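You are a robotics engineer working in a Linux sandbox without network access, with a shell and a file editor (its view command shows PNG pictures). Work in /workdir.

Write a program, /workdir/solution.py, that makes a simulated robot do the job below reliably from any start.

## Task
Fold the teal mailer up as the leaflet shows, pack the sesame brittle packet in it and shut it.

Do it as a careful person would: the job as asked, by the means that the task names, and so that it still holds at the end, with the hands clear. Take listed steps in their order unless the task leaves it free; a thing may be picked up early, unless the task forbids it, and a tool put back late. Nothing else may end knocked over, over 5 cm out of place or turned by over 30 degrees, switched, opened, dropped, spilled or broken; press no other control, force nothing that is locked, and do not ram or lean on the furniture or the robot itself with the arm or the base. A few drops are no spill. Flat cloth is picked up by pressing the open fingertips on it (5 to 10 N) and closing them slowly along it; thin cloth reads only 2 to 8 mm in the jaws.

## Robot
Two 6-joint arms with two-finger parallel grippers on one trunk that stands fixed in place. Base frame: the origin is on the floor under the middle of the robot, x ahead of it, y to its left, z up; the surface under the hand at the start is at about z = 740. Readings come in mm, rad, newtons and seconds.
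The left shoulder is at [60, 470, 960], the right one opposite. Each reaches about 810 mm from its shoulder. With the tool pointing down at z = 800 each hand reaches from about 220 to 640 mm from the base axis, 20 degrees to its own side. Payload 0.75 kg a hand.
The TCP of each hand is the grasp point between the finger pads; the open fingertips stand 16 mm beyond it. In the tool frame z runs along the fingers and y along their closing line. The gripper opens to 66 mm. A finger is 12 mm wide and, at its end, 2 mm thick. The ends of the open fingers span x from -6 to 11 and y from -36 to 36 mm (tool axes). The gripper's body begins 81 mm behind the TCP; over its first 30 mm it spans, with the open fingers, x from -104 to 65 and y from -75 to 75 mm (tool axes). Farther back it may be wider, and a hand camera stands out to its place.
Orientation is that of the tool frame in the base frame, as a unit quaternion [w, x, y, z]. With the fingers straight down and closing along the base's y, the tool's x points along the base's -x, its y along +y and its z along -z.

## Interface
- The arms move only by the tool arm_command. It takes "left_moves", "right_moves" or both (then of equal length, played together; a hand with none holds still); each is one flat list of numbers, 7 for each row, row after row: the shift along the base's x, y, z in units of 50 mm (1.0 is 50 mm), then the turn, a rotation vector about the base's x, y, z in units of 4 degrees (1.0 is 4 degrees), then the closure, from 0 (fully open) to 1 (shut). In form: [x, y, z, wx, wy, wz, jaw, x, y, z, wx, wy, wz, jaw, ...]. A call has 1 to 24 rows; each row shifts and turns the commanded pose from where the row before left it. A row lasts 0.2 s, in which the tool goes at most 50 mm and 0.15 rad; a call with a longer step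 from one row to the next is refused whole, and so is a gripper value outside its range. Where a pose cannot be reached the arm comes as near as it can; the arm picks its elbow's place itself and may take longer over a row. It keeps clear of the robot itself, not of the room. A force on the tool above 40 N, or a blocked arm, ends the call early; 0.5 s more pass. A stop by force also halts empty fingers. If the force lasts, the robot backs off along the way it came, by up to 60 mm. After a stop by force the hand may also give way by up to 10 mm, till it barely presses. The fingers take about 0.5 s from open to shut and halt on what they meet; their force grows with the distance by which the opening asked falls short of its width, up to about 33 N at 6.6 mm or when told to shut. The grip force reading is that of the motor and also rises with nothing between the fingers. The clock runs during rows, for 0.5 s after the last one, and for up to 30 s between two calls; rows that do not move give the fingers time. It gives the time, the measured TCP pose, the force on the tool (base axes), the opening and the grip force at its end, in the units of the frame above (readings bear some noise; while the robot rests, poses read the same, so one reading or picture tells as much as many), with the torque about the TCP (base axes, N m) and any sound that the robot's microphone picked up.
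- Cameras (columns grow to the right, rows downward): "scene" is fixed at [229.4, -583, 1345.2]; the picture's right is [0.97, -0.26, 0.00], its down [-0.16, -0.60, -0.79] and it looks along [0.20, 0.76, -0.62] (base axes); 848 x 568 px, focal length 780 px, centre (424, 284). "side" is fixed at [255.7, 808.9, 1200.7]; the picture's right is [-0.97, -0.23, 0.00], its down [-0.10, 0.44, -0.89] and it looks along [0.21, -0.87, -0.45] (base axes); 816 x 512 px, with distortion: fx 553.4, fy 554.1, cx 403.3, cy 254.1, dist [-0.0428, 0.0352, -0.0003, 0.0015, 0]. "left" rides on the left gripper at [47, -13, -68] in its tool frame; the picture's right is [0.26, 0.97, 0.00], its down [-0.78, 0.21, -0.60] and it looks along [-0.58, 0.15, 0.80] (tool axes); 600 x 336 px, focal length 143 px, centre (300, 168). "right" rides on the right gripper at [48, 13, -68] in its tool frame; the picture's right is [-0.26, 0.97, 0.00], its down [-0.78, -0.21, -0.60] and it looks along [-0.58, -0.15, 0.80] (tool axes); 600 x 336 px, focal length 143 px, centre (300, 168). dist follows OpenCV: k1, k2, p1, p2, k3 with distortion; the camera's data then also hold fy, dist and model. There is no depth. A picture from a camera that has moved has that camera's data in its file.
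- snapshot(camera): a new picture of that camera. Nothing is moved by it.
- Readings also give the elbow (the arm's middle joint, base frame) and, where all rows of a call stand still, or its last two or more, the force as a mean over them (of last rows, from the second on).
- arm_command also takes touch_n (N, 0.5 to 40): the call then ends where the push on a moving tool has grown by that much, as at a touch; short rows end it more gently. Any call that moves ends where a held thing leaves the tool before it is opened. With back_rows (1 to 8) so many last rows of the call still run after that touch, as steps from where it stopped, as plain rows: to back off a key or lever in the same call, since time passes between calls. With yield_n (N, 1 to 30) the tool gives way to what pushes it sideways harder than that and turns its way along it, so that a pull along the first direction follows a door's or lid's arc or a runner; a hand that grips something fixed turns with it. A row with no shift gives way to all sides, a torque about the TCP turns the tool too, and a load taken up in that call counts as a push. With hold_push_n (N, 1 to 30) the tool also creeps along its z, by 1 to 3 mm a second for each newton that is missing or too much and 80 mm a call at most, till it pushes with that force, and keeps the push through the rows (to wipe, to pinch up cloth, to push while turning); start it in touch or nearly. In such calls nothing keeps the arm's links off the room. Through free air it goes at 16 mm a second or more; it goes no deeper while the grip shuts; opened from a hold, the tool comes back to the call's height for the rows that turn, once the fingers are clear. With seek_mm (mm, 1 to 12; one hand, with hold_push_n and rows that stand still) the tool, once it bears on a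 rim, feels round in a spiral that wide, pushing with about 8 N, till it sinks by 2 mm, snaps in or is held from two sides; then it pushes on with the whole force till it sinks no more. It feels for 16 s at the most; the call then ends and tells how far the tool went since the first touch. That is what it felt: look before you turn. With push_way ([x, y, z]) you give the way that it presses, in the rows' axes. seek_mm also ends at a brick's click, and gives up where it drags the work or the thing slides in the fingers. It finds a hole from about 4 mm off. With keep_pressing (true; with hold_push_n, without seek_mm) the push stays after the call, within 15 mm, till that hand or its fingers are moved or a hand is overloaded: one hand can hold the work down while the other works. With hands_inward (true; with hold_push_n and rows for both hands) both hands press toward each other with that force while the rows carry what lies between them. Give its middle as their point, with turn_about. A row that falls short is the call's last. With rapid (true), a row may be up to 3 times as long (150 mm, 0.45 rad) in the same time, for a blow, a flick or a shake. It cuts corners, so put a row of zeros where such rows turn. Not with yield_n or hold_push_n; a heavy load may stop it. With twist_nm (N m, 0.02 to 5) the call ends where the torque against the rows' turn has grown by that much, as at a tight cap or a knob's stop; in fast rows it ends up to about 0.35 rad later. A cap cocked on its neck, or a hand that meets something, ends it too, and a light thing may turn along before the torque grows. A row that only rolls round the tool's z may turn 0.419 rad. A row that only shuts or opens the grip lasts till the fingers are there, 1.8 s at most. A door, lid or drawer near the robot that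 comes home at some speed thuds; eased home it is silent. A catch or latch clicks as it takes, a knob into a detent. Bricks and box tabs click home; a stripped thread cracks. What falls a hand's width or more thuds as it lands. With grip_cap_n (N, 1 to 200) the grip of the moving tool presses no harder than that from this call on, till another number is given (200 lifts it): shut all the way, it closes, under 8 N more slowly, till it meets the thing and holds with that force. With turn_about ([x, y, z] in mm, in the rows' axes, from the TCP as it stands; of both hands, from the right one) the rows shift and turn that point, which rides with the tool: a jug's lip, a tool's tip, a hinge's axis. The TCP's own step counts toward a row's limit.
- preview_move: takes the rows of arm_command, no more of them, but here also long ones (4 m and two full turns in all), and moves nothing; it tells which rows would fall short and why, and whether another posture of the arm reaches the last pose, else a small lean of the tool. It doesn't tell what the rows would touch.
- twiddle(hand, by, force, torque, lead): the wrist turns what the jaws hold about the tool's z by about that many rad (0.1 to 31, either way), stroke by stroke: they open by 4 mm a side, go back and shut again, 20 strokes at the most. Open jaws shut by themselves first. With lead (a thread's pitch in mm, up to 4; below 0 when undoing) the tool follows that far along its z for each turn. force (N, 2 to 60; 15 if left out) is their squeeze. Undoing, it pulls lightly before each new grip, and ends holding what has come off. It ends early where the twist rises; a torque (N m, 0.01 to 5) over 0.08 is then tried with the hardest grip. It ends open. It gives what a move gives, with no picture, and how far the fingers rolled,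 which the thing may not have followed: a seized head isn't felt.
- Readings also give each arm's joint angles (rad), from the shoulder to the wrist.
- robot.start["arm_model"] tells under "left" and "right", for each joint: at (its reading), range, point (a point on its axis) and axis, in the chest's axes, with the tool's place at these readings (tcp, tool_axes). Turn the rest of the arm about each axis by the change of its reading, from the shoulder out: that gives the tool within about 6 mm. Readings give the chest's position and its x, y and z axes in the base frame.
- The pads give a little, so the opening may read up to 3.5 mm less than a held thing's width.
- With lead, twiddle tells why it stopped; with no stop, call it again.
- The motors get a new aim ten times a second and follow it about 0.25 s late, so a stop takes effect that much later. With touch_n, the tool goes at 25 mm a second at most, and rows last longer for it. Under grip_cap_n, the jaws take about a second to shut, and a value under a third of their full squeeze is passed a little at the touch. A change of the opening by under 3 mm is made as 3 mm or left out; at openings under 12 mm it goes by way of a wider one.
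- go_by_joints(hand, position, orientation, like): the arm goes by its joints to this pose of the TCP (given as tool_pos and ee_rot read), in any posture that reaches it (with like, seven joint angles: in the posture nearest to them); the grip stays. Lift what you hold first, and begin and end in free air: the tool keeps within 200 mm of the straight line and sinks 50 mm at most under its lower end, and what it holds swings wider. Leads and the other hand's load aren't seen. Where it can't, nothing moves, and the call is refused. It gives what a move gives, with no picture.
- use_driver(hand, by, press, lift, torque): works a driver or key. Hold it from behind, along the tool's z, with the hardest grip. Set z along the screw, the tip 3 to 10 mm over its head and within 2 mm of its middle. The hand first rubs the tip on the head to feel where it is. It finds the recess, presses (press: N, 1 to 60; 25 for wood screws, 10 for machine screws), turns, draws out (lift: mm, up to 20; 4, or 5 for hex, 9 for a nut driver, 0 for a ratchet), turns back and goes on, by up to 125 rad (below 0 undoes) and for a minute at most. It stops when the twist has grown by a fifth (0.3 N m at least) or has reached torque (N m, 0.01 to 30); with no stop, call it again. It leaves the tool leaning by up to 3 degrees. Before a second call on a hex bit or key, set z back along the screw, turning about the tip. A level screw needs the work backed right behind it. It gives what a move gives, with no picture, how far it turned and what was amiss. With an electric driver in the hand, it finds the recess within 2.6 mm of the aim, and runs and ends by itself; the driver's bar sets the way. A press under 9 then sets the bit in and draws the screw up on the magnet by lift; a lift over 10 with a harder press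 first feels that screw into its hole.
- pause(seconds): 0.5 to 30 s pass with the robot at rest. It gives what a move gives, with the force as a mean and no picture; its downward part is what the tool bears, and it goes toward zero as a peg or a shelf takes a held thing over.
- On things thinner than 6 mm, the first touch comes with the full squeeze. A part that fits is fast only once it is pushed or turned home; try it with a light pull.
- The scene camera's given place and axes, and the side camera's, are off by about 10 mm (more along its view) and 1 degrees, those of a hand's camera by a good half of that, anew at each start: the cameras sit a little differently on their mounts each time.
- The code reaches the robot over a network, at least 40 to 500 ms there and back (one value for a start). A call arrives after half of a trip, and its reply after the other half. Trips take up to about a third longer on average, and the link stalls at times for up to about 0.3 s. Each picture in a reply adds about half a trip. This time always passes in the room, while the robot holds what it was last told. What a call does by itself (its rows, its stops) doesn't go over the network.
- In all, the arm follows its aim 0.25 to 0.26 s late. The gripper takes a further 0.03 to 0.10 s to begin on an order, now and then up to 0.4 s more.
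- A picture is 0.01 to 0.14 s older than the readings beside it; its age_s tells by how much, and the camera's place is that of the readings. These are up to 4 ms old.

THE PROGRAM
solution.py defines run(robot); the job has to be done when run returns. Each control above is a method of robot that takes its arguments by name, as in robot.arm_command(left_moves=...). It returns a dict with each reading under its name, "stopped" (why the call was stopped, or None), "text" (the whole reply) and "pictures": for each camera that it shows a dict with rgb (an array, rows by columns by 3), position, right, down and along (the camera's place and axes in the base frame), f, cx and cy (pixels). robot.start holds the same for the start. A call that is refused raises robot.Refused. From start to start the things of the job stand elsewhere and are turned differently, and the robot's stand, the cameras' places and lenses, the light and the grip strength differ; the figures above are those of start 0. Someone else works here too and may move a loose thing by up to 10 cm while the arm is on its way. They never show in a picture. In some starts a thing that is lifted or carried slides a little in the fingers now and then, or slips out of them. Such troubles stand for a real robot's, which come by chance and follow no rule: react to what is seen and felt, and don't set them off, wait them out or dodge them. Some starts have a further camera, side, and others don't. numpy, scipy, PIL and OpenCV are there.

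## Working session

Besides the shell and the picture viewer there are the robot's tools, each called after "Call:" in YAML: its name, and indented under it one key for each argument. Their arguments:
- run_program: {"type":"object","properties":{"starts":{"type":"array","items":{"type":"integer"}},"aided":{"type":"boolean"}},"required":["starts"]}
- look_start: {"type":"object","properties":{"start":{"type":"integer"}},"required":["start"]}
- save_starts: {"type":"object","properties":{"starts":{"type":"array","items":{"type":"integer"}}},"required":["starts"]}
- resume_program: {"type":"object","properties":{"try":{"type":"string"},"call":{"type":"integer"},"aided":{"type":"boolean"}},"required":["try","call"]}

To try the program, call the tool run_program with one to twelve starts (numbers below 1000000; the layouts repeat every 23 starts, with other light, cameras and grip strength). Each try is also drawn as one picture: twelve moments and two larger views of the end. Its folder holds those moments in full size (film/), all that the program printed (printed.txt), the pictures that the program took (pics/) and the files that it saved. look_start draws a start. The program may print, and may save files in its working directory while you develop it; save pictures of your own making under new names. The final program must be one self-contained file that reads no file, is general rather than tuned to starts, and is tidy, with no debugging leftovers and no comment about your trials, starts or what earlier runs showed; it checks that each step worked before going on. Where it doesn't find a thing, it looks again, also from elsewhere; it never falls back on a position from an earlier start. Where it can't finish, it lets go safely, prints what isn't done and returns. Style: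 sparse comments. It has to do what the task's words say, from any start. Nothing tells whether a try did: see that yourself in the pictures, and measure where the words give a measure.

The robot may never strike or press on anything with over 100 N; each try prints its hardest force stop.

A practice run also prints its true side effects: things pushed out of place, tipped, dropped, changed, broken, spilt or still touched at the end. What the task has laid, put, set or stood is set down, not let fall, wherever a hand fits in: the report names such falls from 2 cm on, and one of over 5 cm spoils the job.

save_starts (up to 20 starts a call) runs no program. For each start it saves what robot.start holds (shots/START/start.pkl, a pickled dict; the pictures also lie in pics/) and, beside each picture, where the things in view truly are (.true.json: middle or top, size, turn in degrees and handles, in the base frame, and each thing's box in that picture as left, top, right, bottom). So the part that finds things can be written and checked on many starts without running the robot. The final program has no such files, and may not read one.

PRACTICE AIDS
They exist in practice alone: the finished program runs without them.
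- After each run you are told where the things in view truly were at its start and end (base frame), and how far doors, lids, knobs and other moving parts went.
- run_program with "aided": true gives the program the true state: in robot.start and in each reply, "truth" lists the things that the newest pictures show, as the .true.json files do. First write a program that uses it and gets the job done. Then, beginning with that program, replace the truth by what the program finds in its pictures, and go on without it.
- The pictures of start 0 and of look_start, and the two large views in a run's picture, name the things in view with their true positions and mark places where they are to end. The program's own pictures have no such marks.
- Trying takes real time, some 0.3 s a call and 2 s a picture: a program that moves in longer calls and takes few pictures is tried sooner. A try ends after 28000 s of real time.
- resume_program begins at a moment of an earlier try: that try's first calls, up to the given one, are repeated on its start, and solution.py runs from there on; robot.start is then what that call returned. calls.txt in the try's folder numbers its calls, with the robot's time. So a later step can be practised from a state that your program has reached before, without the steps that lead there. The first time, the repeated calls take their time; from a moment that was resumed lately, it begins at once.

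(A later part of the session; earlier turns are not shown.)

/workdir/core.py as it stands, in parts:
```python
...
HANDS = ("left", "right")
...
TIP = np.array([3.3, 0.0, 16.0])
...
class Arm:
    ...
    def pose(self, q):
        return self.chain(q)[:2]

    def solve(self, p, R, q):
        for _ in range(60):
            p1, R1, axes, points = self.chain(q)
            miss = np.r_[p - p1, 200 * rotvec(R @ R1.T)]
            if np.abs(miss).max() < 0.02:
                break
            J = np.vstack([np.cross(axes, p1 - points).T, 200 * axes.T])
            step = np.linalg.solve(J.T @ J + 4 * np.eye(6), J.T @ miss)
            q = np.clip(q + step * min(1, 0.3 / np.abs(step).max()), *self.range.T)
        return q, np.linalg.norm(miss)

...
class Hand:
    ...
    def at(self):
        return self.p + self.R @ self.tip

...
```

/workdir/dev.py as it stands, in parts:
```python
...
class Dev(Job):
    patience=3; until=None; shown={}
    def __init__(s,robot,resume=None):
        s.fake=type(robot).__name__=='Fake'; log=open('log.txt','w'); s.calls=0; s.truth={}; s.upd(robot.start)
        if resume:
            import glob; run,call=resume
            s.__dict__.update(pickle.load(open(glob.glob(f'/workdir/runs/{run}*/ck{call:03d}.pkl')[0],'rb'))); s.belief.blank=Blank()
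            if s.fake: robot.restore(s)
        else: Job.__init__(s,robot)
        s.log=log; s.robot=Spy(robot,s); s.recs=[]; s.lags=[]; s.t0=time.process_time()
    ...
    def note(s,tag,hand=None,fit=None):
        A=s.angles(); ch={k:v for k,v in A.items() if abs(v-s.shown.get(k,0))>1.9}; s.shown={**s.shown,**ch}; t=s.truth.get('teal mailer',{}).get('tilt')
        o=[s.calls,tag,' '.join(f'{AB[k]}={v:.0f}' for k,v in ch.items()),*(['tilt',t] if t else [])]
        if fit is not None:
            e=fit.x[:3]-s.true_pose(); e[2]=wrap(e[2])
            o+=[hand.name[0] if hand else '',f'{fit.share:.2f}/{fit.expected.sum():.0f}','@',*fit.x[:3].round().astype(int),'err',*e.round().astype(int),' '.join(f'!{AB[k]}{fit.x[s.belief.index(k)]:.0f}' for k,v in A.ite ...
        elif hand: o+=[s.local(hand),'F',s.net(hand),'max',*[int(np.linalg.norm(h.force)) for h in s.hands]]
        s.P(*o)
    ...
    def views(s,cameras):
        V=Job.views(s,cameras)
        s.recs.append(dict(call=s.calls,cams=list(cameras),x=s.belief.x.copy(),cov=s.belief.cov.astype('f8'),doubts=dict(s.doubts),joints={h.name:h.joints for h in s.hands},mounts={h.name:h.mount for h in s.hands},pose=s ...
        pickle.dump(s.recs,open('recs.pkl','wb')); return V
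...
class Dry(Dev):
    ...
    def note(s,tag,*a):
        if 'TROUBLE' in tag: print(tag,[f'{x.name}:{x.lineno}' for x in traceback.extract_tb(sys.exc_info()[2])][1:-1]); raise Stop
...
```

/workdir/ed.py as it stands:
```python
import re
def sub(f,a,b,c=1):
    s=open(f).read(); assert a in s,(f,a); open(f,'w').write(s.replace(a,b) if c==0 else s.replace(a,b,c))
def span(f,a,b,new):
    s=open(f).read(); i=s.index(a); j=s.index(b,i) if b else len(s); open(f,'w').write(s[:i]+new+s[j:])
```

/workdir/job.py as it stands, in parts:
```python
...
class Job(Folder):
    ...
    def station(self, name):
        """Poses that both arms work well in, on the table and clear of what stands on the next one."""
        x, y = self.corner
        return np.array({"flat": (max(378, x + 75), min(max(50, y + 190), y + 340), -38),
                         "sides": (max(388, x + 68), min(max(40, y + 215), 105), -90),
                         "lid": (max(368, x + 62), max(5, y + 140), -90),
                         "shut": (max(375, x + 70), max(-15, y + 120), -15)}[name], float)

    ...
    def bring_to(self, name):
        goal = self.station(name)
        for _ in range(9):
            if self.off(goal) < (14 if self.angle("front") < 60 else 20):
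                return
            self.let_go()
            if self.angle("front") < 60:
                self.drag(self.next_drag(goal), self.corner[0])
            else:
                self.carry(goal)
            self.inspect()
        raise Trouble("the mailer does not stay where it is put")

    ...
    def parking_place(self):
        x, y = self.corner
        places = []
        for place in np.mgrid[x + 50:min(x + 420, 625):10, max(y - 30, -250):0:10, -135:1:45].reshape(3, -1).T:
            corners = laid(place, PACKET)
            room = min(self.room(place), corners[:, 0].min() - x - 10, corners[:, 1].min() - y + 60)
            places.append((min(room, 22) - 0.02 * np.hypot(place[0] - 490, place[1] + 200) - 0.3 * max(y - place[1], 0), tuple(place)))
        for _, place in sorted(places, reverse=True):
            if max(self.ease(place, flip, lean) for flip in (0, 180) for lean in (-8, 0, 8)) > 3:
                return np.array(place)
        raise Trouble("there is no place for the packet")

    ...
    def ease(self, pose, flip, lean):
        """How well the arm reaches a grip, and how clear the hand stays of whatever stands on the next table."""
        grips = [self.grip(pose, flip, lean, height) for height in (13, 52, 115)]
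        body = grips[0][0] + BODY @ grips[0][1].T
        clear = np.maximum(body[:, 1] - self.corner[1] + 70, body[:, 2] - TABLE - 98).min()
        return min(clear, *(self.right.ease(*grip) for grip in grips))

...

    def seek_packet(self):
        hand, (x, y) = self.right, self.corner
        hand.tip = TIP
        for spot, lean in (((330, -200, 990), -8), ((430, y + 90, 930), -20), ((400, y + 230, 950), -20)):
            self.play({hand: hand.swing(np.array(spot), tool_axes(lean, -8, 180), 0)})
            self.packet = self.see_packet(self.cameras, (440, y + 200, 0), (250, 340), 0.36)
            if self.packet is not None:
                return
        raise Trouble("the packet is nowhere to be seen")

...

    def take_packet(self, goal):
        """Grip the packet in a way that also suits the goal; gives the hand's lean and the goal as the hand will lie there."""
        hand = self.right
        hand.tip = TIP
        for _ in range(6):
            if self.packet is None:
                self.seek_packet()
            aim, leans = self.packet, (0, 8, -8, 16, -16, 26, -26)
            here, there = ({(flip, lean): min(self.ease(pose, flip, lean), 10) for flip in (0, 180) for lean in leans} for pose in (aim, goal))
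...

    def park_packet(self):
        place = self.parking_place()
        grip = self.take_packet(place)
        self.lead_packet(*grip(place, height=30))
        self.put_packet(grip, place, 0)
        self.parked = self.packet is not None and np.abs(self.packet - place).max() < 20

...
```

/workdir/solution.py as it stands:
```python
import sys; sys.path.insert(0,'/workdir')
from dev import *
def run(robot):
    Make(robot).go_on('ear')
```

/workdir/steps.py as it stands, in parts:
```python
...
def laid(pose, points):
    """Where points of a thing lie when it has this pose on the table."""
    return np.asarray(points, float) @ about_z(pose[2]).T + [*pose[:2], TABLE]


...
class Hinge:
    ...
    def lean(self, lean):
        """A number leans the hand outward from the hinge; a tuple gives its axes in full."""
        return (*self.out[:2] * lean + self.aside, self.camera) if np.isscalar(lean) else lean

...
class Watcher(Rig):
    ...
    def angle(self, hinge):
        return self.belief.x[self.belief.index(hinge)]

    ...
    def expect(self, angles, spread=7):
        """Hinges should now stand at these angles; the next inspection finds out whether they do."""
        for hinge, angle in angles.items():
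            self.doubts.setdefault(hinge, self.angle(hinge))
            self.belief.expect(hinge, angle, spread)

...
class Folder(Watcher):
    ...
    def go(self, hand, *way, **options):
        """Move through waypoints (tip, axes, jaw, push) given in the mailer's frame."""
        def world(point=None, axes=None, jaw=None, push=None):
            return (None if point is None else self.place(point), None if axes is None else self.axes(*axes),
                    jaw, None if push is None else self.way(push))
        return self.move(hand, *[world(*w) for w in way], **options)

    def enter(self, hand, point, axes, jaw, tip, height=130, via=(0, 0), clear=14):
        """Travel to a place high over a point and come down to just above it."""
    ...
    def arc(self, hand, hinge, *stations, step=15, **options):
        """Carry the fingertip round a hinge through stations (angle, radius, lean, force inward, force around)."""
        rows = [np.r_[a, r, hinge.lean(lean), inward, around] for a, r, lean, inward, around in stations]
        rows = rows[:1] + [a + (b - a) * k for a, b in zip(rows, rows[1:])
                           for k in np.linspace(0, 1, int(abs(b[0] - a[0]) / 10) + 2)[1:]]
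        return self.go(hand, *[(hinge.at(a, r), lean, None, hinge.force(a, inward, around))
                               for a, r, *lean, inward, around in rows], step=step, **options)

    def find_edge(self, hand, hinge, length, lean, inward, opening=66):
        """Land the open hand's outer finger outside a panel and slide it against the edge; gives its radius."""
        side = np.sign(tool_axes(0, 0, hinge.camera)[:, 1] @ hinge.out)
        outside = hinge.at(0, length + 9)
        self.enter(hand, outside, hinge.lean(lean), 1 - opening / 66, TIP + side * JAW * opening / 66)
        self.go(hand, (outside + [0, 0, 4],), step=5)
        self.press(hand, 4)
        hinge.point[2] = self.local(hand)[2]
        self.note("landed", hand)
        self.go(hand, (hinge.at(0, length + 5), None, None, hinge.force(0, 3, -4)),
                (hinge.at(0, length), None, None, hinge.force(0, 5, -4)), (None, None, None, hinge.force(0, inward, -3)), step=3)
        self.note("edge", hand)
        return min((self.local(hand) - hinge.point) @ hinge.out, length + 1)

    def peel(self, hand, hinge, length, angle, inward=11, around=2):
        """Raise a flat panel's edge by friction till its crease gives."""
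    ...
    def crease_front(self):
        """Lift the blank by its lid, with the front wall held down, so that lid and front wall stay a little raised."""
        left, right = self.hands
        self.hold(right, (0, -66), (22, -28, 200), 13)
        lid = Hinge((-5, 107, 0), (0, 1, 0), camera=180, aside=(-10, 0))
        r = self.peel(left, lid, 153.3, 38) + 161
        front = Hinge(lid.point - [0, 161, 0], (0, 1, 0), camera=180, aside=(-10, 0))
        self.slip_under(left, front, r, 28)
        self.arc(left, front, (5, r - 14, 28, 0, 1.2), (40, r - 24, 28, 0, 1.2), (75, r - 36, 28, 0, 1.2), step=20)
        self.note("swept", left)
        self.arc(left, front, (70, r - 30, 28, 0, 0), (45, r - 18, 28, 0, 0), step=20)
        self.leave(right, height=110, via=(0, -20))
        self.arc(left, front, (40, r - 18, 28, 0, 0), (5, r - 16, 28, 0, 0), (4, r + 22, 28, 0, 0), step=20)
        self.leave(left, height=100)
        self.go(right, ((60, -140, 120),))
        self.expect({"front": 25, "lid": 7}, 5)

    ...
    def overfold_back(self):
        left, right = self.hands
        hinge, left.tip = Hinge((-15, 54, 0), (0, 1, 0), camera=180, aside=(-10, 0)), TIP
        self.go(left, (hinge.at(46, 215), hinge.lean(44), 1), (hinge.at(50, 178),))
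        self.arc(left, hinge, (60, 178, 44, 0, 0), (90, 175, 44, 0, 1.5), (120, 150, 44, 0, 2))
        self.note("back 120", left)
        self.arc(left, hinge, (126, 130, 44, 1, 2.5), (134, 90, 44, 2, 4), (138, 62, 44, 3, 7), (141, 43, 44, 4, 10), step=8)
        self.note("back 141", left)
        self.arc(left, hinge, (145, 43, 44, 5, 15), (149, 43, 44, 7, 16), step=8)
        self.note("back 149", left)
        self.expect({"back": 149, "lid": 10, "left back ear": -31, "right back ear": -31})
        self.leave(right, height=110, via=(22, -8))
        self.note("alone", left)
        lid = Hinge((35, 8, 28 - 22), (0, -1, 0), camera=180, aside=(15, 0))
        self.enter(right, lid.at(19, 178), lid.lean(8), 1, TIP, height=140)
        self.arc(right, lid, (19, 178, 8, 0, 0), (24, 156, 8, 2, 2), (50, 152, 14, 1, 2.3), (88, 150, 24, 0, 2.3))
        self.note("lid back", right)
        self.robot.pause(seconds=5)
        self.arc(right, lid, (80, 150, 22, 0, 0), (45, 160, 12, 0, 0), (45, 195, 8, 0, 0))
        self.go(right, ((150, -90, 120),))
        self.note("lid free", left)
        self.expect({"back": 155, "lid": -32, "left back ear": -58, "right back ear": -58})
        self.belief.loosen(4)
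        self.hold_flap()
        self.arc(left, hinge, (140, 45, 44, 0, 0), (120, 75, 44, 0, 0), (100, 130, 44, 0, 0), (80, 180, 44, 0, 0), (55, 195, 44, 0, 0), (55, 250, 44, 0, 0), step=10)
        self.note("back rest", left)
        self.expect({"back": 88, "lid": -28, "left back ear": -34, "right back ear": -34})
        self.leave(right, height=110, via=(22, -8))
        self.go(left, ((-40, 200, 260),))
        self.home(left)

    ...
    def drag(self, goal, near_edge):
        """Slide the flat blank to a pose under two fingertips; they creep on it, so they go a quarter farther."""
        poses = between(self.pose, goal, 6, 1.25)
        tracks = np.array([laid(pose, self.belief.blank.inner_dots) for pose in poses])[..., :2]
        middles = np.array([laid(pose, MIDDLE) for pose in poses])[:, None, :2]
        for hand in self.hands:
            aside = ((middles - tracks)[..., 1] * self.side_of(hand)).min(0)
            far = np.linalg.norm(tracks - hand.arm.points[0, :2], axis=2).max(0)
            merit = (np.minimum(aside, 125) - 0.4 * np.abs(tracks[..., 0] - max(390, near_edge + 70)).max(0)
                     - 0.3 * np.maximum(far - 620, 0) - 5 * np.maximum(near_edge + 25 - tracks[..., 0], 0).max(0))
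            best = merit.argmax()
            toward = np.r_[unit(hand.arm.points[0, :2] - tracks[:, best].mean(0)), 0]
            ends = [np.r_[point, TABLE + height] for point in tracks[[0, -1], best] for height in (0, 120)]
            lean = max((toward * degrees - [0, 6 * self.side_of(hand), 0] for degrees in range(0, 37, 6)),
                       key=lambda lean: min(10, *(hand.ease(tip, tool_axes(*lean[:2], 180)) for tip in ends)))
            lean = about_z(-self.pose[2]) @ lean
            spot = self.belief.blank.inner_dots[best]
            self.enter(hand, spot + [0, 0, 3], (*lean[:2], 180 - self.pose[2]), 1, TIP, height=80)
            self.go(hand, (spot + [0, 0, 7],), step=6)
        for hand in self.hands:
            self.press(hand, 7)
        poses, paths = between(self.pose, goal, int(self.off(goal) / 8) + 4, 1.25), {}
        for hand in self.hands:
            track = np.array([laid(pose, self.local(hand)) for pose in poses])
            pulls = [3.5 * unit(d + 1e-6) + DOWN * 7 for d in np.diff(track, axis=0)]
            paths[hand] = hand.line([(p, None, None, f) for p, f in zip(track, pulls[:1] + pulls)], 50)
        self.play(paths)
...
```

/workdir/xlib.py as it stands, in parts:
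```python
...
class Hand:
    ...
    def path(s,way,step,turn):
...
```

```bash
cd /workdir; ./lg 130 3 " look | packet seen"
```

```text
#### 057_start13
7 inspect   0.84/442 @ 358 13 -118 err -3 4 0 
== 12 the front wall creased try 0 cpu 4 [ 177. -306.]
27 dragged  [86.7 67.8  4.8] F [13 -4  8] max 9 15
32 inspect   0.84/495 @ 366 96 -106 err -3 4 0 
46 dragged  [157.7  26.5   4.1] F [  2 -14   9] max 19 17
51 inspect   0.87/581 @ 371 47 -58 err -3 3 0 
65 dragged  [104.2 -58.7   4. ] F [ -4 -14  10] max 11 17
70 inspect   0.83/534 @ 381 33 -34 err -3 3 0 
77 hold  [  2.7 -67.    3.4] F [-2  5 17] max 5 17
83 landed  [ -4.2 269.8   3.2] F [10  4  7] max 12 16
84 edge  [ -6.3 259.3   3.6] F [ 8 11 -4] max 13 19
85 peel lid=35 T=7 [ -5.1 226.5  99.6] F [3 9 0] max 9 20
86 peeled lid=13 T=1 [ -5.  274.2  32.3] F [-11  -5   2] max 12 19
88 under  [ -4.  252.2   7.1] F [12  5 -6] max 14 18
90 swept F=49 o-=3 o+=4 B=14 lid=36 tilt 50 [ -6.4  19.4 273.1] F [-13   4  -4] max 14 21
99 inspect F=23 o-=1 o+=1 B=0 lid=15  0.83/435 @ 374 21 -34 err -2 3 0 
== 99 the front wall up try 0 cpu 8 [ 177. -306.]
106 TROUBLE the mailer is not where it was  tilt 7
117 inspect   0.86/458 @ 374 31 -35 err -1 3 0 
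== 117 the front wall up try 1 cpu 9 
123 hold  [-10.8 -14.3   4.8] F [ 7 -2 17] max 19 5
130 landed  [  33.  -110.2    3.4] F [ 2  0 14] max 16 13
131 edge  [ 34.1 -97.6   3.9] F [ -1 -10   4] max 18 10
133 front over fe-=-7 F=138 fe+=-7 [ 34.3 -26.4  33.5] F [  0 -12  10] max 15 15
140 inspect fe-=-1 F=82 fe+=-1  0.90/596 @ 371 33 -35 err -2 2 0 
== 140 the back wall up try 0 cpu 10 
146 hold  [131.8 -29.7   4.7] F [ 3  9 15] max 5 18
152 under  [-15.1 250.2   4.9] F [11  5 -5] max 13 18
154 back 140 B=114 lid=37 [-16.7 -88.1 121.2] F [-10   5   2] max 11 18
155 back free B=55 lid=20 [-16.6 204.4 168.7] F [0 0 4] max 3 18
157 back 120 B=102 lid=30 [-17.9 -21.1 130.4] F [1 0 4] max 4 17
158 back 141 be+=-7 F=79 be-=-6 B=140 lid=24 [-16.9  -1.   43.8] F [-13  -8  24] max 28 16
159 back 149 be+=-16 be-=-16 B=145 lid=18 [-15.8  -0.2  39.7] F [-10  -4  33] max 34 16
160 alone be+=-28 F=76 be-=-28 B=149 lid=12 [-15.5  -0.6  36.9] F [-7 -6 28] max 29 5
165 lid back be+=-76 F=71 be-=-76 B=162 lid=-71 T=-4 [ 34.    5.1 155.4] F [ -2 -13   1] max 18 13
168 lid free be+=-78 be-=-78 lid=-38 T=-2 [-15.2  12.8  21.6] F [ 0  0 19] max 19 11
174 hold  [131.4 -30.9   3.4] F [ -4 -11  22] max 18 24
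176 back rest be+=-45 be-=-45 B=94 lid=-32 [-17.1 198.1 205.1] F [ 0 -1 -6] max 5 26
183 inspect   0.89/456 @ 374 38 -34 err -2 2 0 
== 183 the right front ear in try 0 cpu 12 
STOP
END 183 [376.  36. -34.] {'be+': -45, 'fe-': -1, 'i+': 0, 'F': 71, 'o-': 1, 'w+': 0, 't+': 1, 't-': 0, 'o+': 0, 'i-': 0, 'be-': -4
#### 057_start19
7 inspect   0.85/552 @ 423 -15 4 err 3 -2 0 
== 12 the front wall creased try 0 cpu 4 [ 186. -261.]
27 dragged  [ -0.7 -69.6   3.5] F [  0 -15  10] max 16 18
32 inspect   0.86/544 @ 394 48 -18 err 1 0 0 
47 dragged  [ 50.1 -86.8   2.7] F [ 3 14  2] max 14 14
52 inspect   0.86/562 @ 380 49 -40 err 2 1 0 
59 hold  [  0.5 -67.8   3.9] F [ 1  5 15] max 5 16
65 landed  [ -3.9 271.7   3. ] F [ 2  1 10] max 9 14
66 edge  [ -7.2 259.6   3.3] F [ 1 10 -3] max 10 18
67 peel lid=36 T=7 [ -8.3 227.   97.4] F [ 4 10  1] max 11 18
68 peeled lid=13 T=1 [ -5.1 276.4  31.1] F [-12  -4   2] max 12 16
70 under  [ -3.8 253.5   5.9] F [14  6 -6] max 15 16
72 swept lid=38 B=14 o-=3 F=48 o+=4 tilt 48 [ -3.8  19.9 272.1] F [-13   3  -2] max 13 17
81 inspect lid=16 B=0 o-=1 F=22 o+=1  0.87/390 @ 371 39 -40 err 1 1 0 
== 81 the front wall up try 0 cpu 7 [ 186. -261.]
87 hold  [-10.  -10.3   4.1] F [ 4  0 18] max 18 7
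94 landed  [  35.8 -108.3    3.7] F [ 0 -2 11] max 19 10
95 edge  [ 35.4 -97.1   3.7] F [ 0 -9  5] max 17 10
97 front over fe-=-11 F=140 fe+=-11 [ 35.7 -25.8  32.8] F [  0 -16  11] max 18 19
104 inspect fe-=-1 F=83 fe+=-1  0.85/587 @ 369 42 -40 err 1 1 0 
== 104 the back wall up try 0 cpu 8 
110 hold  [134.5 -29.    4.7] F [ 4 12 17] max 4 20
116 under  [-13.2 251.8   4.4] F [12  6 -6] max 14 17
118 back 140 lid=39 B=112 t+=2 [-15.  -90.  119.6] F [-9  4  1] max 9 17
119 back free lid=20 B=53 [-13.9 204.3 167. ] F [-10  -4   1] max 11 17
121 back 120 lid=31 B=100 [-15.1 -22.7 129.6] F [2 1 4] max 4 17
122 back 141 be-=-6 lid=24 B=141 be+=-7 F=80 [-13.4  -0.5  41.8] F [-10  -8  23] max 26 15
123 back 149 be-=-16 lid=17 B=145 be+=-16 F=78 [-12.8   0.4  37.1] F [-17  -5  33] max 37 15
124 alone be-=-29 lid=11 B=149 be+=-29 [-12.8  -1.2  34.2] F [-11  -7  30] max 32 6
129 lid back be-=-77 lid=-70 B=162 T=-4 be+=-77 F=71 [ 33.9   2.7 157.1] F [  0 -15   0] max 20 15
132 lid free lid=-38 T=-2 [-13.3  11.   20.4] F [ 0 -1 19] max 19 13
138 hold  [132.2 -28.8   4.8] F [ 0  5 15] max 17 16
140 back rest be-=-45 lid=-32 B=95 be+=-45 [-14.1 197.  206.4] F [ 0 -1 -5] max 5 17
147 inspect   0.87/511 @ 366 43 -36 err 1 1 0 
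== 147 the right front ear in try 0 cpu 10 
STOP
END 147 [365.  42. -36.] {'w-': 0, 'be-': -45, 'lid': -33, 'B': 94, 'T': -1, 'o-': 0, 't-': 0, 'i-': 0, 'w+': 0, 'be+': -45, 'fe-'
#### 057_start5
7 inspect   0.82/567 @ 327 260 -130 err 0 1 1 
== 12 the packet out of the way try 0 cpu 4 [ 186. -111.]
  > 22 ["right hand out of reach, approached as far as the arm can: row 1 (row 1: the arm would meet the robot's body; short by 12
22 TROUBLE an arm fell short 
33 inspect   0.81/568 @ 327 259 -130 err 0 0 1 
== 33 the packet out of the way try 1 cpu 35 
  > 43 ["right hand out of reach, approached as far as the arm can: row 2 (row 2: the arm would meet the robot's body; short by 5.
43 TROUBLE an arm fell short 
54 inspect   0.81/566 @ 327 259 -130 err 0 0 1 
== 54 the packet out of the way try 2 cpu 65 
  > 64 ["right hand out of reach, approached as far as the arm can: row 2 (row 2: the arm would meet the robot's body; short by 5.
64 TROUBLE an arm fell short 
75 inspect   0.82/568 @ 328 259 -130 err 1 0 1 
== 75 the packet out of the way try 3 cpu 94 
STOP
END 75 [ 327.  259. -131.] {'be+': 0, 'i+': 0, 'w+': 0, 't+': 0, 'o+': 0, 'fe-': 0, 't-': 0, 'o-': 0, 'i-': 0, 'B': 0, 'lid': 0, '
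```

```bash
cd /workdir && cat > tmp/lag.py <<'E'
import pickle,glob,sys,numpy as np
sys.path.insert(0,'/workdir')
from core import *
np.set_printoptions(precision=1,suppress=True,linewidth=200)
for d in sorted(glob.glob(f'runs/{sys.argv[1]}*')):
    L=pickle.load(open(d+'/lags.pkl','rb'))
    for h in HANDS:
        R=[l for l in L if l['hand']==h and np.abs(l['push']).max()<0.1 and np.linalg.norm(l['q']-l['m'])<0.06 and l['by'] in('enter','home','leave','go_on','work','survey','drag','hold','find_edge','seek_packet','park_packet','take_packet')]
        o=[]
        for j in range(6):
            r=[(l['sense'][j],1000*(l['q'][j]-l['m'][j]+l['bias'][j])) for l in R if l['run'][j]>0.03]
            if len(r)<4: continue
            r=np.array(r); p,m=r[r[:,0]>0,1],r[r[:,0]<0,1]
            o.append(f'j{j} +{np.mean(p):.1f}({np.std(p):.1f}) -{np.mean(m):.1f}({np.std(m):.1f})'.replace('--','-~').replace('+-','+~'))
        print(d[5:],h,len(R),' | '.join(o))
E
python3 tmp/lag.py 057 2>/dev/null
```

```text
057_start13 left 20 j1 +~1.6(3.2) -~1.5(3.7) | j2 +3.7(4.4) -5.7(5.6) | j3 +0.5(6.8) -1.2(3.4) | j4 +~2.0(3.9) -~3.2(2.9) | j5 +~6.4(5.4) -~1.9(6.4)
057_start13 right 24 j0 +3.5(0.0) -0.9(1.3) | j1 +2.9(4.3) -1.8(4.7) | j2 +~0.9(2.3) -8.1(4.4) | j3 +0.8(3.8) -~1.1(0.6) | j4 +~1.6(7.1) -0.0(4.1) | j5 +1.7(3.8) -~0.6(5.3)
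057_start19 left 14 j1 +0.5(2.2) -1.4(3.6) | j2 +~2.0(1.9) -2.8(4.2) | j3 +~4.1(4.5) -~1.3(3.2) | j4 +~1.6(3.6) -2.3(1.8) | j5 +~0.5(3.2) -1.7(4.3)
057_start19 right 20 j0 +~0.3(0.4) -2.6(0.6) | j1 +1.1(1.7) -0.9(3.7) | j2 +0.1(1.7) -~5.5(0.3) | j3 +0.7(7.1) -1.2(2.0) | j4 +1.0(2.9) -0.5(2.8) | j5 +~3.6(3.2) -~3.7(7.0)
057_start5 left 4 j1 +0.6(2.9) -nan(nan) | j2 +nan(nan) -~1.1(3.7)
057_start5 right 17 j0 +~0.6(2.2) -~0.9(1.1) | j1 +~0.2(2.1) -0.9(2.9) | j2 +3.2(1.6) -0.1(3.0) | j3 +~2.1(1.1) -~1.8(1.9) | j4 +~2.1(1.3) -~0.6(3.3) | j5 +~1.2(2.2) -~4.6(3.9)
```

```bash
cd /workdir && python3 - <<'E'
from ed import *
sub('steps.py','r = self.peel(left, lid, 153.3, 38) + 161','r = self.peel(left, lid, 153.3, 31) + 161')
sub('steps.py','self.expect({"front": 25, "lid": 7}, 5)','self.expect({"front": 24, "lid": 10}, 5)')
span('steps.py','        self.go(left, (hinge.at(46, 215), hinge.lean(44), 1)','        self.note("back 141"','''        self.go(left, (hinge.at(40, 215), hinge.lean(44), 1), (hinge.at(38, 120),), (hinge.at(40, 60),))
        self.note("behind", left)
        self.arc(left, hinge, (50, 45, 44, 0, 0), (90, 43, 44, 0, 5), (120, 43, 44, 0, 9), (141, 43, 44, 2, 11), step=10)
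''')
sub('steps.py','(145, 43, 44, 5, 15), (149, 43, 44, 7, 16)','(145, 43, 44, 3, 14), (149, 43, 44, 4, 15)')
sub('steps.py','(140, 45, 44, 0, 0), (120, 75, 44, 0, 0), (100, 130, 44, 0, 0), (80, 180, 44, 0, 0), (55, 195, 44, 0, 0), (55, 250, 44, 0, 0), step=10)',
 '(140, 43, 44, 0, 5), (90, 43, 44, 0, 0), (50, 60, 44, 0, 0), (35, 150, 44, 0, 0), (45, 250, 44, 0, 0), step=12)')
sub('steps.py','''        tracks = np.array([laid(pose, self.belief.blank.inner_dots) for pose in poses])[..., :2]
''','''        spots = self.belief.blank.inner_dots
        if self.angle("front") + self.angle("lid") > 4:
            spots = spots[np.abs(spots[:, 1]) < 32]
        tracks = np.array([laid(pose, spots) for pose in poses])[..., :2]
''')
sub('steps.py','''            spot = self.belief.blank.inner_dots[best]
            self.enter(hand, spot + [0, 0, 3], (*lean[:2], 180 - self.pose[2]), 1, TIP, height=80)
            self.go(hand, (spot + [0, 0, 7],), step=6)''','''            self.enter(hand, spots[best] + [0, 0, 3], (*lean[:2], 180 - self.pose[2]), 1, TIP, height=80)
            self.go(hand, (spots[best] + [0, 0, 7],), step=6)''')
sub('job.py','(14 if self.angle("front") < 60 else 20)','(14 if self.angle("front") < 14 else 32 if name == "flat" else 20)')
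sub('job.py','np.mgrid[x + 50:min(x + 420, 625):10,','np.mgrid[max(x + 50, 340):min(x + 420, 600):10,')
sub('job.py','''        return min(clear, *(self.right.ease(*grip) for grip in grips))''','''        for grip in grips:
            clear = min(clear, self.right.ease(*grip)) if clear > -10 else clear
        return clear''')
sub('job.py','if max(self.ease(place, flip, lean) for flip in (0, 180) for lean in (-8, 0, 8)) > 3:','if any(self.ease(place, flip, lean) > 3 for flip in (0, 180) for lean in (-8, 0, 8)):')
sub('core.py','for _ in range(60):','for _ in range(30):')
E
sed -i "s/go_on('ear')/go_on()/" solution.py; time LID=lid ./dd 19 5
```

```text
19 (187, -260) dry ok 298
   fold_wing:444 Llid=2 Rlid=1 | fold_wing:447 Llid=3 Rlid=4 | release_lid:429 Rlid=2 | hold_lid:418 Llid=2 | hold_lid:420 Llid=2 | hold_lid:422 Llid=2 | tilt_lid:456 Llid=1 | crease_tuck:467 Llid=1 | crease_tuck:470 Llid=1 | crease_tuck:473 Llid=2 | put_packet:193 Rlid=9 | slide:534 Rlid=1 | raise_lid:483 Llid=2 | raise_lid:486
5 (187, -110) dry ok 309
   fold_ear:329 Lq5=17 | fold_ear:333 Lq5=16 | find_edge:183 Rcyl=10 | find_edge:184 Rcyl=7 | find_edge:185 Rcyl=6 | find_edge:188 Rcyl=6 | slip_under:204 Rcyl=5 | slip_under:206 Rcyl=5 | raise_side:368 hands=8 | raise_side:370 hands=8 | fold_wing:444 Llid=2 Rlid=1 | fold_wing:447 Llid=3 Rlid=4 | release_lid:429 Rlid=1 | hold_li
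real	0m15.662s
user	0m26.024s
sys	0m0.162s
```

```bash
cd /workdir && python3 - <<'E'
from ed import *
sub('job.py','min(max(40, y + 215), 105)','min(max(40, y + 230), 120)')
sub('dev.py','most=3','most=2'); sub('dev.py','patience=3','patience=1')
E
./dd 5 12
```

```text
5 (187, -110) dry ok 309
   fold_ear:329 Lq5=15 | fold_ear:333 Lq5=14 | lock_side:388 Lq5=17 | lock_side:390 Lq5=17 | slip_under:204 Rcyl=15 | slip_under:206 Rcyl=15 | raise_side:368 hands=8 | raise_side:370 hands=8
12 (237, -110) dry ok 319
   fold_ear:329 Lq5=15 | fold_ear:333 Lq5=14 | lock_side:388 Lq5=17 | lock_side:390 Lq5=17 | raise_side:368 hands=8 | raise_side:370 hands=8
```

Call:
run_program:
  starts: [19,5,20]
  aided: true

```text
start 19: the program ran to its end; ended at 251 s after 162 calls; force stops 0; side effects: gift mailer lid is still touched; picture: runs/058_start19/film.png
truly, at the start (base frame, mm): teal mailer middle [420.0, -13.0, 741.0], turned 4.0 degrees; sesame brittle packet middle [466.0, -183.0, 753.0], turned -156.0 degrees; teal mailer inside top [420.0, -9.0, 743.0], turned 4.0 degrees; pleated sleeve middle [505.0, -400.0, 782.0], turned 90.0 degrees; carbon cartridge middle [395.0, -365.0, 776.0], turned 90.0 degrees; teal mailer left lid wing middle [315.0, 141.0, 741.0], turned to 0.0 degrees (shut 90.0, open 0.0); teal mailer left back ear middle [309.0, 59.0, 741.0], turned to 0.0 degrees (shut 90.0, open 0.0); teal mailer lid middle [409.0, 146.0, 741.0], turned to -0.0 degrees (shut 90.0, open 0.0); teal mailer back wall middle [414.0, 67.0, 741.0], turned to -0.0 degrees (shut 90.0, open 0.0); teal mailer tuck flap middle [404.0, 221.0, 741.0], turned to -0.0 degrees (shut 90.0, open 0.0); teal mailer left outer wall middle [308.0, -21.0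, 741.0], turned to -0.0 degrees (shut 90.0, open 0.0); teal mailer left wall top middle [278.0, -23.0, 741.0], turned to 0.0 degrees (shut 90.0, open 0.0); teal mailer left inner wall middle [249.0, -25.0, 741.0], turned to 0.0 degrees (shut 90.0, open 0.0); teal mailer right lid wing middle [502.0, 154.0, 741.0], turned to 0.0 degrees (shut 90.0, open 0.0); teal mailer right back ear middle [520.0, 73.0, 741.0], turned to 0.0 degrees (shut 90.0, open 0.0); filter lever middle [286.0, -360.0, 749.0], turned -120.0 degrees
truly, at the end (base frame, mm): teal mailer middle [344.0, 10.0, 741.0], turned -24.0 degrees; sesame brittle packet middle [466.0, -183.0, 753.0], turned -156.0 degrees; teal mailer inside top [345.0, 13.0, 743.0], turned -24.0 degrees; teal mailer back wall middle [368.0, 65.0, 767.0], turned to 75.7 degrees (shut 90.0, open 0.0); teal mailer lid middle [373.0, 77.0, 845.0], turned to 7.0 degrees (shut 90.0, open 0.0); teal mailer left back ear middle [271.0, 107.0, 766.0], turned to 0.1 degrees (shut 90.0, open 0.0); teal mailer right back ear middle [465.0, 23.0, 766.0], turned to 0.2 degrees (shut 90.0, open 0.0); teal mailer left lid wing middle [287.0, 115.0, 846.0], turned to 0.0 degrees (shut 90.0, open 0.0); teal mailer right lid wing middle [459.0, 40.0, 846.0], turned to 0.2 degrees (shut 90.0, open 0.0); teal mailer left outer wall middle [241.0, 55.0, 742.0], turned to 0.1 degrees (shut 90.0, open 0.0); teal mailer front wall middle [321.0, -43.0, 767.0], turned to 82.7 degrees (shut 90.0, open 0.0); teal mailer right outer wall middle [447.0, -35.0, 741.0], turned to -0.0 degrees (shut 90.0, open 0.0); teal mailer tuck flap middle [377.0, 86.0, 919.0], turned to 1.2 degrees (shut 90.0, open 0.0); teal mailer right wall top middle [474.0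, -47.0, 742.0], turned to 1.1 degrees (shut 90.0, open 0.0); teal mailer right front ear middle [418.0, -85.0, 766.0], turned to -0.9 degrees (shut 90.0, open 0.0); teal mailer left front ear middle [224.0, 0.0, 767.0], turned to 0.9 degrees (shut 90.0, open 0.0)
truly, parts that move: teal mailer left lid wing turns from 90 (shut) to 0 (open) degrees: 0 at the start, 0 to 0.2 on the way, 0 at the end; teal mailer left back ear turns from 90 (shut) to 0 (open) degrees: 0 at the start, 0 to 0.2 on the way, 0.1 at the end; teal mailer lid turns from 90 (shut) to 0 (open) degrees: -0 at the start, -0 to 18.5 on the way, 7 at the end; teal mailer back wall turns from 90 (shut) to 0 (open) degrees: -0 at the start, -0.9 to 130 on the way, 75.7 at the end; teal mailer tuck flap turns from 90 (shut) to 0 (open) degrees: -0 at the start, -0 to 6.8 on the way, 1.2 at the end; teal mailer left outer wall turns from 90 (shut) to 0 (open) degrees: -0 at the start, -0 to 2.7 on the way, 0.1 at the end; teal mailer left wall top turns from 90 (shut) to 0 (open) degrees: 0 at the start, 0 to 0 on the way, -0 at the end; teal mailer left inner wall turns from 90 (shut) to 0 (open) degrees: 0 at the start, 0 to 0 on the way, 0 at the end

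start 5: the program ran to its end; ended at 654 s after 425 calls; force stops 0; side effects: gift mailer front is still touched; picture: runs/058_start5/film.png
truly, at the start (base frame, mm): teal mailer middle [327.0, 259.0, 741.0], turned -131.0 degrees; sesame brittle packet middle [347.0, -37.0, 753.0], turned 8.0 degrees; teal mailer inside top [330.0, 257.0, 743.0], turned -131.0 degrees; teal mailer right back ear middle [318.0, 127.0, 741.0], turned to 0.0 degrees (shut 90.0, open 0.0); teal mailer right inner wall middle [215.0, 129.0, 741.0], turned to 0.0 degrees (shut 90.0, open 0.0); teal mailer right lid wing middle [388.0, 84.0, 741.0], turned to 0.0 degrees (shut 90.0, open 0.0); teal mailer right wall top middle [234.0, 151.0, 741.0], turned to 0.0 degrees (shut 90.0, open 0.0); teal mailer right outer wall middle [254.0, 174.0, 741.0], turned to -0.0 degrees (shut 90.0, open 0.0); teal mailer left front ear middle [335.0, 391.0, 741.0], turned to -0.0 degrees (shut 90.0, open 0.0); holder bar middle [385.0, 521.0, 750.0], turned -180.0 degrees; teal mailer left wall top middle [419.0, 367.0, 741.0], turned to 0.0 degrees (shut 90.0, open 0.0); teal mailer left outer wall middle [400.0, 345.0, 741.0], turned to -0.0 degrees (shut 90.0, open 0.0); teal mailer left inner wall middle [438.0, 390.0, 741.0], turned to 0.0 degrees (shut 90.0, open 0.0); teal mailer back wall middle [388.0, 207.0, 741.0], turned to -0.0 degrees (shut 90.0, open 0.0); teal mailer lid middle [448.0, 156.0, 741.0], turned to -0.0 degrees (shut 90.0, open 0.0); teal mailer right front ear middle [198.0, 230.0, 741.0], turned to -0.0 degrees (shut 90.0, open 0.0)
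truly, at the end (base frame, mm): teal mailer middle [390.0, 30.0, 742.0], turned -87.0 degrees; sesame brittle packet middle [520.0, -107.0, 753.0], turned 34.0 degrees; teal mailer inside top [394.0, 30.0, 743.0], turned -87.0 degrees; teal mailer left front ear middle [355.0, 111.0, 767.0], turned to 89.5 degrees (shut 90.0, open 0.0); teal mailer front wall middle [336.0, 27.0, 768.0], turned to 89.5 degrees (shut 90.0, open 0.0); teal mailer left inner wall middle [386.0, 109.0, 770.0], turned to 96.8 degrees (shut 90.0, open 0.0); teal mailer left wall top middle [385.0, 113.0, 795.0], turned to 82.4 degrees (shut 90.0, open 0.0); teal mailer left outer wall middle [385.0, 116.0, 768.0], turned to 89.5 degrees (shut 90.0, open 0.0); teal mailer back wall middle [444.0, 33.0, 768.0], turned to 89.4 degrees (shut 90.0, open 0.0); teal mailer right front ear middle [365.0, -54.0, 767.0], turned to 89.5 degrees (shut 90.0, open 0.0); teal mailer right inner wall middle [395.0, -49.0, 770.0], turned to 97.0 degrees (shut 90.0, open 0.0); teal mailer right wall top middle [395.0, -53.0, 795.0], turned to 82.1 degrees (shut 90.0, open 0.0); teal mailer right outer wall middle [395.0, -56.0, 768.0], turned to 89.5 degrees (shut 90.0, open 0.0); teal mailer right back ear middle [426.0, -51.0, 767.0], turned to 89.5 degrees (shut 90.0, open 0.0); teal mailer lid middle [475.0, 35.0, 837.0], turned to -35.6 degrees (shut 90.0, open 0.0); teal mailer left lid wing middle [470.0, 129.0, 838.0], turned to -0.0 degrees (shut 90.0, open 0.0)
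truly, parts that move: teal mailer right back ear turns from 90 (shut) to 0 (open) degrees: 0 at the start, -75.4 to 147.9 on the way, 89.5 at the end; teal mailer right inner wall turns from 90 (shut) to 0 (open) degrees: 0 at the start, -0.1 to 108.9 on the way, 97 at the end; teal mailer right lid wing turns from 90 (shut) to 0 (open) degrees: 0 at the start, -2.2 to 0.1 on the way, -1.2 at the end; teal mailer right wall top turns from 90 (shut) to 0 (open) degrees: 0 at the start, -0.1 to 99.3 on the way, 82.1 at the end; teal mailer right outer wall turns from 90 (shut) to 0 (open) degrees: -0 at the start, -0.2 to 90.5 on the way, 89.5 at the end; teal mailer left front ear turns from 90 (shut) to 0 (open) degrees: -0 at the start, -8 to 153.6 on the way, 89.5 at the end; teal mailer left wall top turns from 90 (shut) to 0 (open) degrees: 0 at the start, -0.2 to 99.4 on the way, 82.4 at the end; teal mailer left outer wall turns from 90 (shut) to 0 (open) degrees: -0 at the start, -0 to 90.5 on the way, 89.5 at the end

start 20: the program ran to its end; ended at 318 s after 199 calls; force stops 0; side effects: gift mailer front is still touched; picture: runs/058_start20/film.png
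truly, at the start (base frame, mm): teal mailer middle [485.0, 98.0, 741.0], turned 48.0 degrees; sesame brittle packet middle [520.0, -143.0, 753.0], turned -151.0 degrees; teal mailer inside top [482.0, 101.0, 743.0], turned 48.0 degrees; teal mailer left lid wing middle [303.0, 137.0, 741.0], turned to 0.0 degrees (shut 90.0, open 0.0); teal mailer left back ear middle [355.0, 73.0, 741.0], turned to 0.0 degrees (shut 90.0, open 0.0); teal mailer lid middle [367.0, 205.0, 741.0], turned to -0.0 degrees (shut 90.0, open 0.0); teal mailer back wall middle [425.0, 152.0, 741.0], turned to -0.0 degrees (shut 90.0, open 0.0); teal mailer tuck flap middle [311.0, 256.0, 741.0], turned to -0.0 degrees (shut 90.0, open 0.0); teal mailer left outer wall middle [409.0, 15.0, 741.0], turned to -0.0 degrees (shut 90.0, open 0.0); teal mailer left wall top middle [389.0, -7.0, 741.0], turned to 0.0 degrees (shut 90.0, open 0.0); teal mailer left inner wall middle [370.0, -29.0, 741.0], turned to 0.0 degrees (shut 90.0, open 0.0); teal mailer right lid wing middle [429.0, 275.0, 741.0], turned to 0.0 degrees (shut 90.0, open 0.0); teal mailer right back ear middle [498.0, 230.0, 741.0], turned to 0.0 degrees (shut 90.0, open 0.0); teal mailer left front ear middle [472.0, -33.0, 741.0], turned to -0.0 degrees (shut 90.0, open 0.0); teal mailer front wall middle [544.0, 44.0, 741.0], turned to 0.0 degrees (shut 90.0, open 0.0); teal mailer right outer wall middle [561.0, 181.0, 741.0], turned to -0.0 degrees (shut 90.0, open 0.0)
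truly, at the end (base frame, mm): teal mailer middle [380.0, 44.0, 753.0], turned -88.0 degrees; sesame brittle packet middle [541.0, -190.0, 753.0], turned -134.0 degrees; teal mailer inside top [384.0, 44.0, 756.0], turned -88.0 degrees; teal mailer front wall middle [327.0, 42.0, 766.0], turned to 102.1 degrees (shut 90.0, open 0.0); teal mailer left front ear middle [323.0, 148.0, 764.0], turned to -0.9 degrees (shut 90.0, open 0.0); teal mailer left outer wall middle [376.0, 156.0, 752.0], turned to 0.6 degrees (shut 90.0, open 0.0); teal mailer right front ear middle [331.0, -64.0, 766.0], turned to -0.9 degrees (shut 90.0, open 0.0); teal mailer back wall middle [426.0, 46.0, 792.0], turned to 89.8 degrees (shut 90.0, open 0.0); teal mailer left wall top middle [375.0, 186.0, 752.0], turned to -0.1 degrees (shut 90.0, open 0.0); teal mailer left back ear middle [439.0, 146.0, 794.0], turned to -43.6 degrees (shut 90.0, open 0.0); teal mailer right wall top middle [386.0, -98.0, 755.0], turned to 0.3 degrees (shut 90.0, open 0.0); teal mailer right inner wall middle [387.0, -128.0, 755.0], turned to -0.0 degrees (shut 90.0, open 0.0); teal mailer right outer wall middle [385.0, -69.0, 754.0], turned to 0.1 degrees (shut 90.0, open 0.0); teal mailer left inner wall middle [374.0, 215.0, 752.0], turned to -0.0 degrees (shut 90.0, open 0.0); teal mailer lid middle [440.0, 47.0, 866.0], turned to -36.2 degrees (shut 90.0, open 0.0); teal mailer right lid wing middle [444.0, -46.0, 868.0], turned to 0.0 degrees (shut 90.0, open 0.0)
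truly, parts that move: teal mailer left lid wing turns from 90 (shut) to 0 (open) degrees: 0 at the start, 0 to 0.2 on the way, 0 at the end; teal mailer left back ear turns from 90 (shut) to 0 (open) degrees: 0 at the start, -76.6 to 0.3 on the way, -43.6 at the end; teal mailer lid turns from 90 (shut) to 0 (open) degrees: -0 at the start, -69.6 to 18.5 on the way, -36.2 at the end; teal mailer back wall turns from 90 (shut) to 0 (open) degrees: -0 at the start, -0.8 to 161.8 on the way, 89.8 at the end; teal mailer tuck flap turns from 90 (shut) to 0 (open) degrees: -0 at the start, -4.6 to 6.6 on the way, -0.4 at the end; teal mailer left outer wall turns from 90 (shut) to 0 (open) degrees: -0 at the start, -0 to 0.7 on the way, 0.6 at the end; teal mailer left wall top turns from 90 (shut) to 0 (open) degrees: 0 at the start, -0.1 to 0 on the way, -0.1 at the end; teal mailer left inner wall turns from 90 (shut) to 0 (open) degrees: 0 at the start, 0 to 0 on the way, -0 at the end
```

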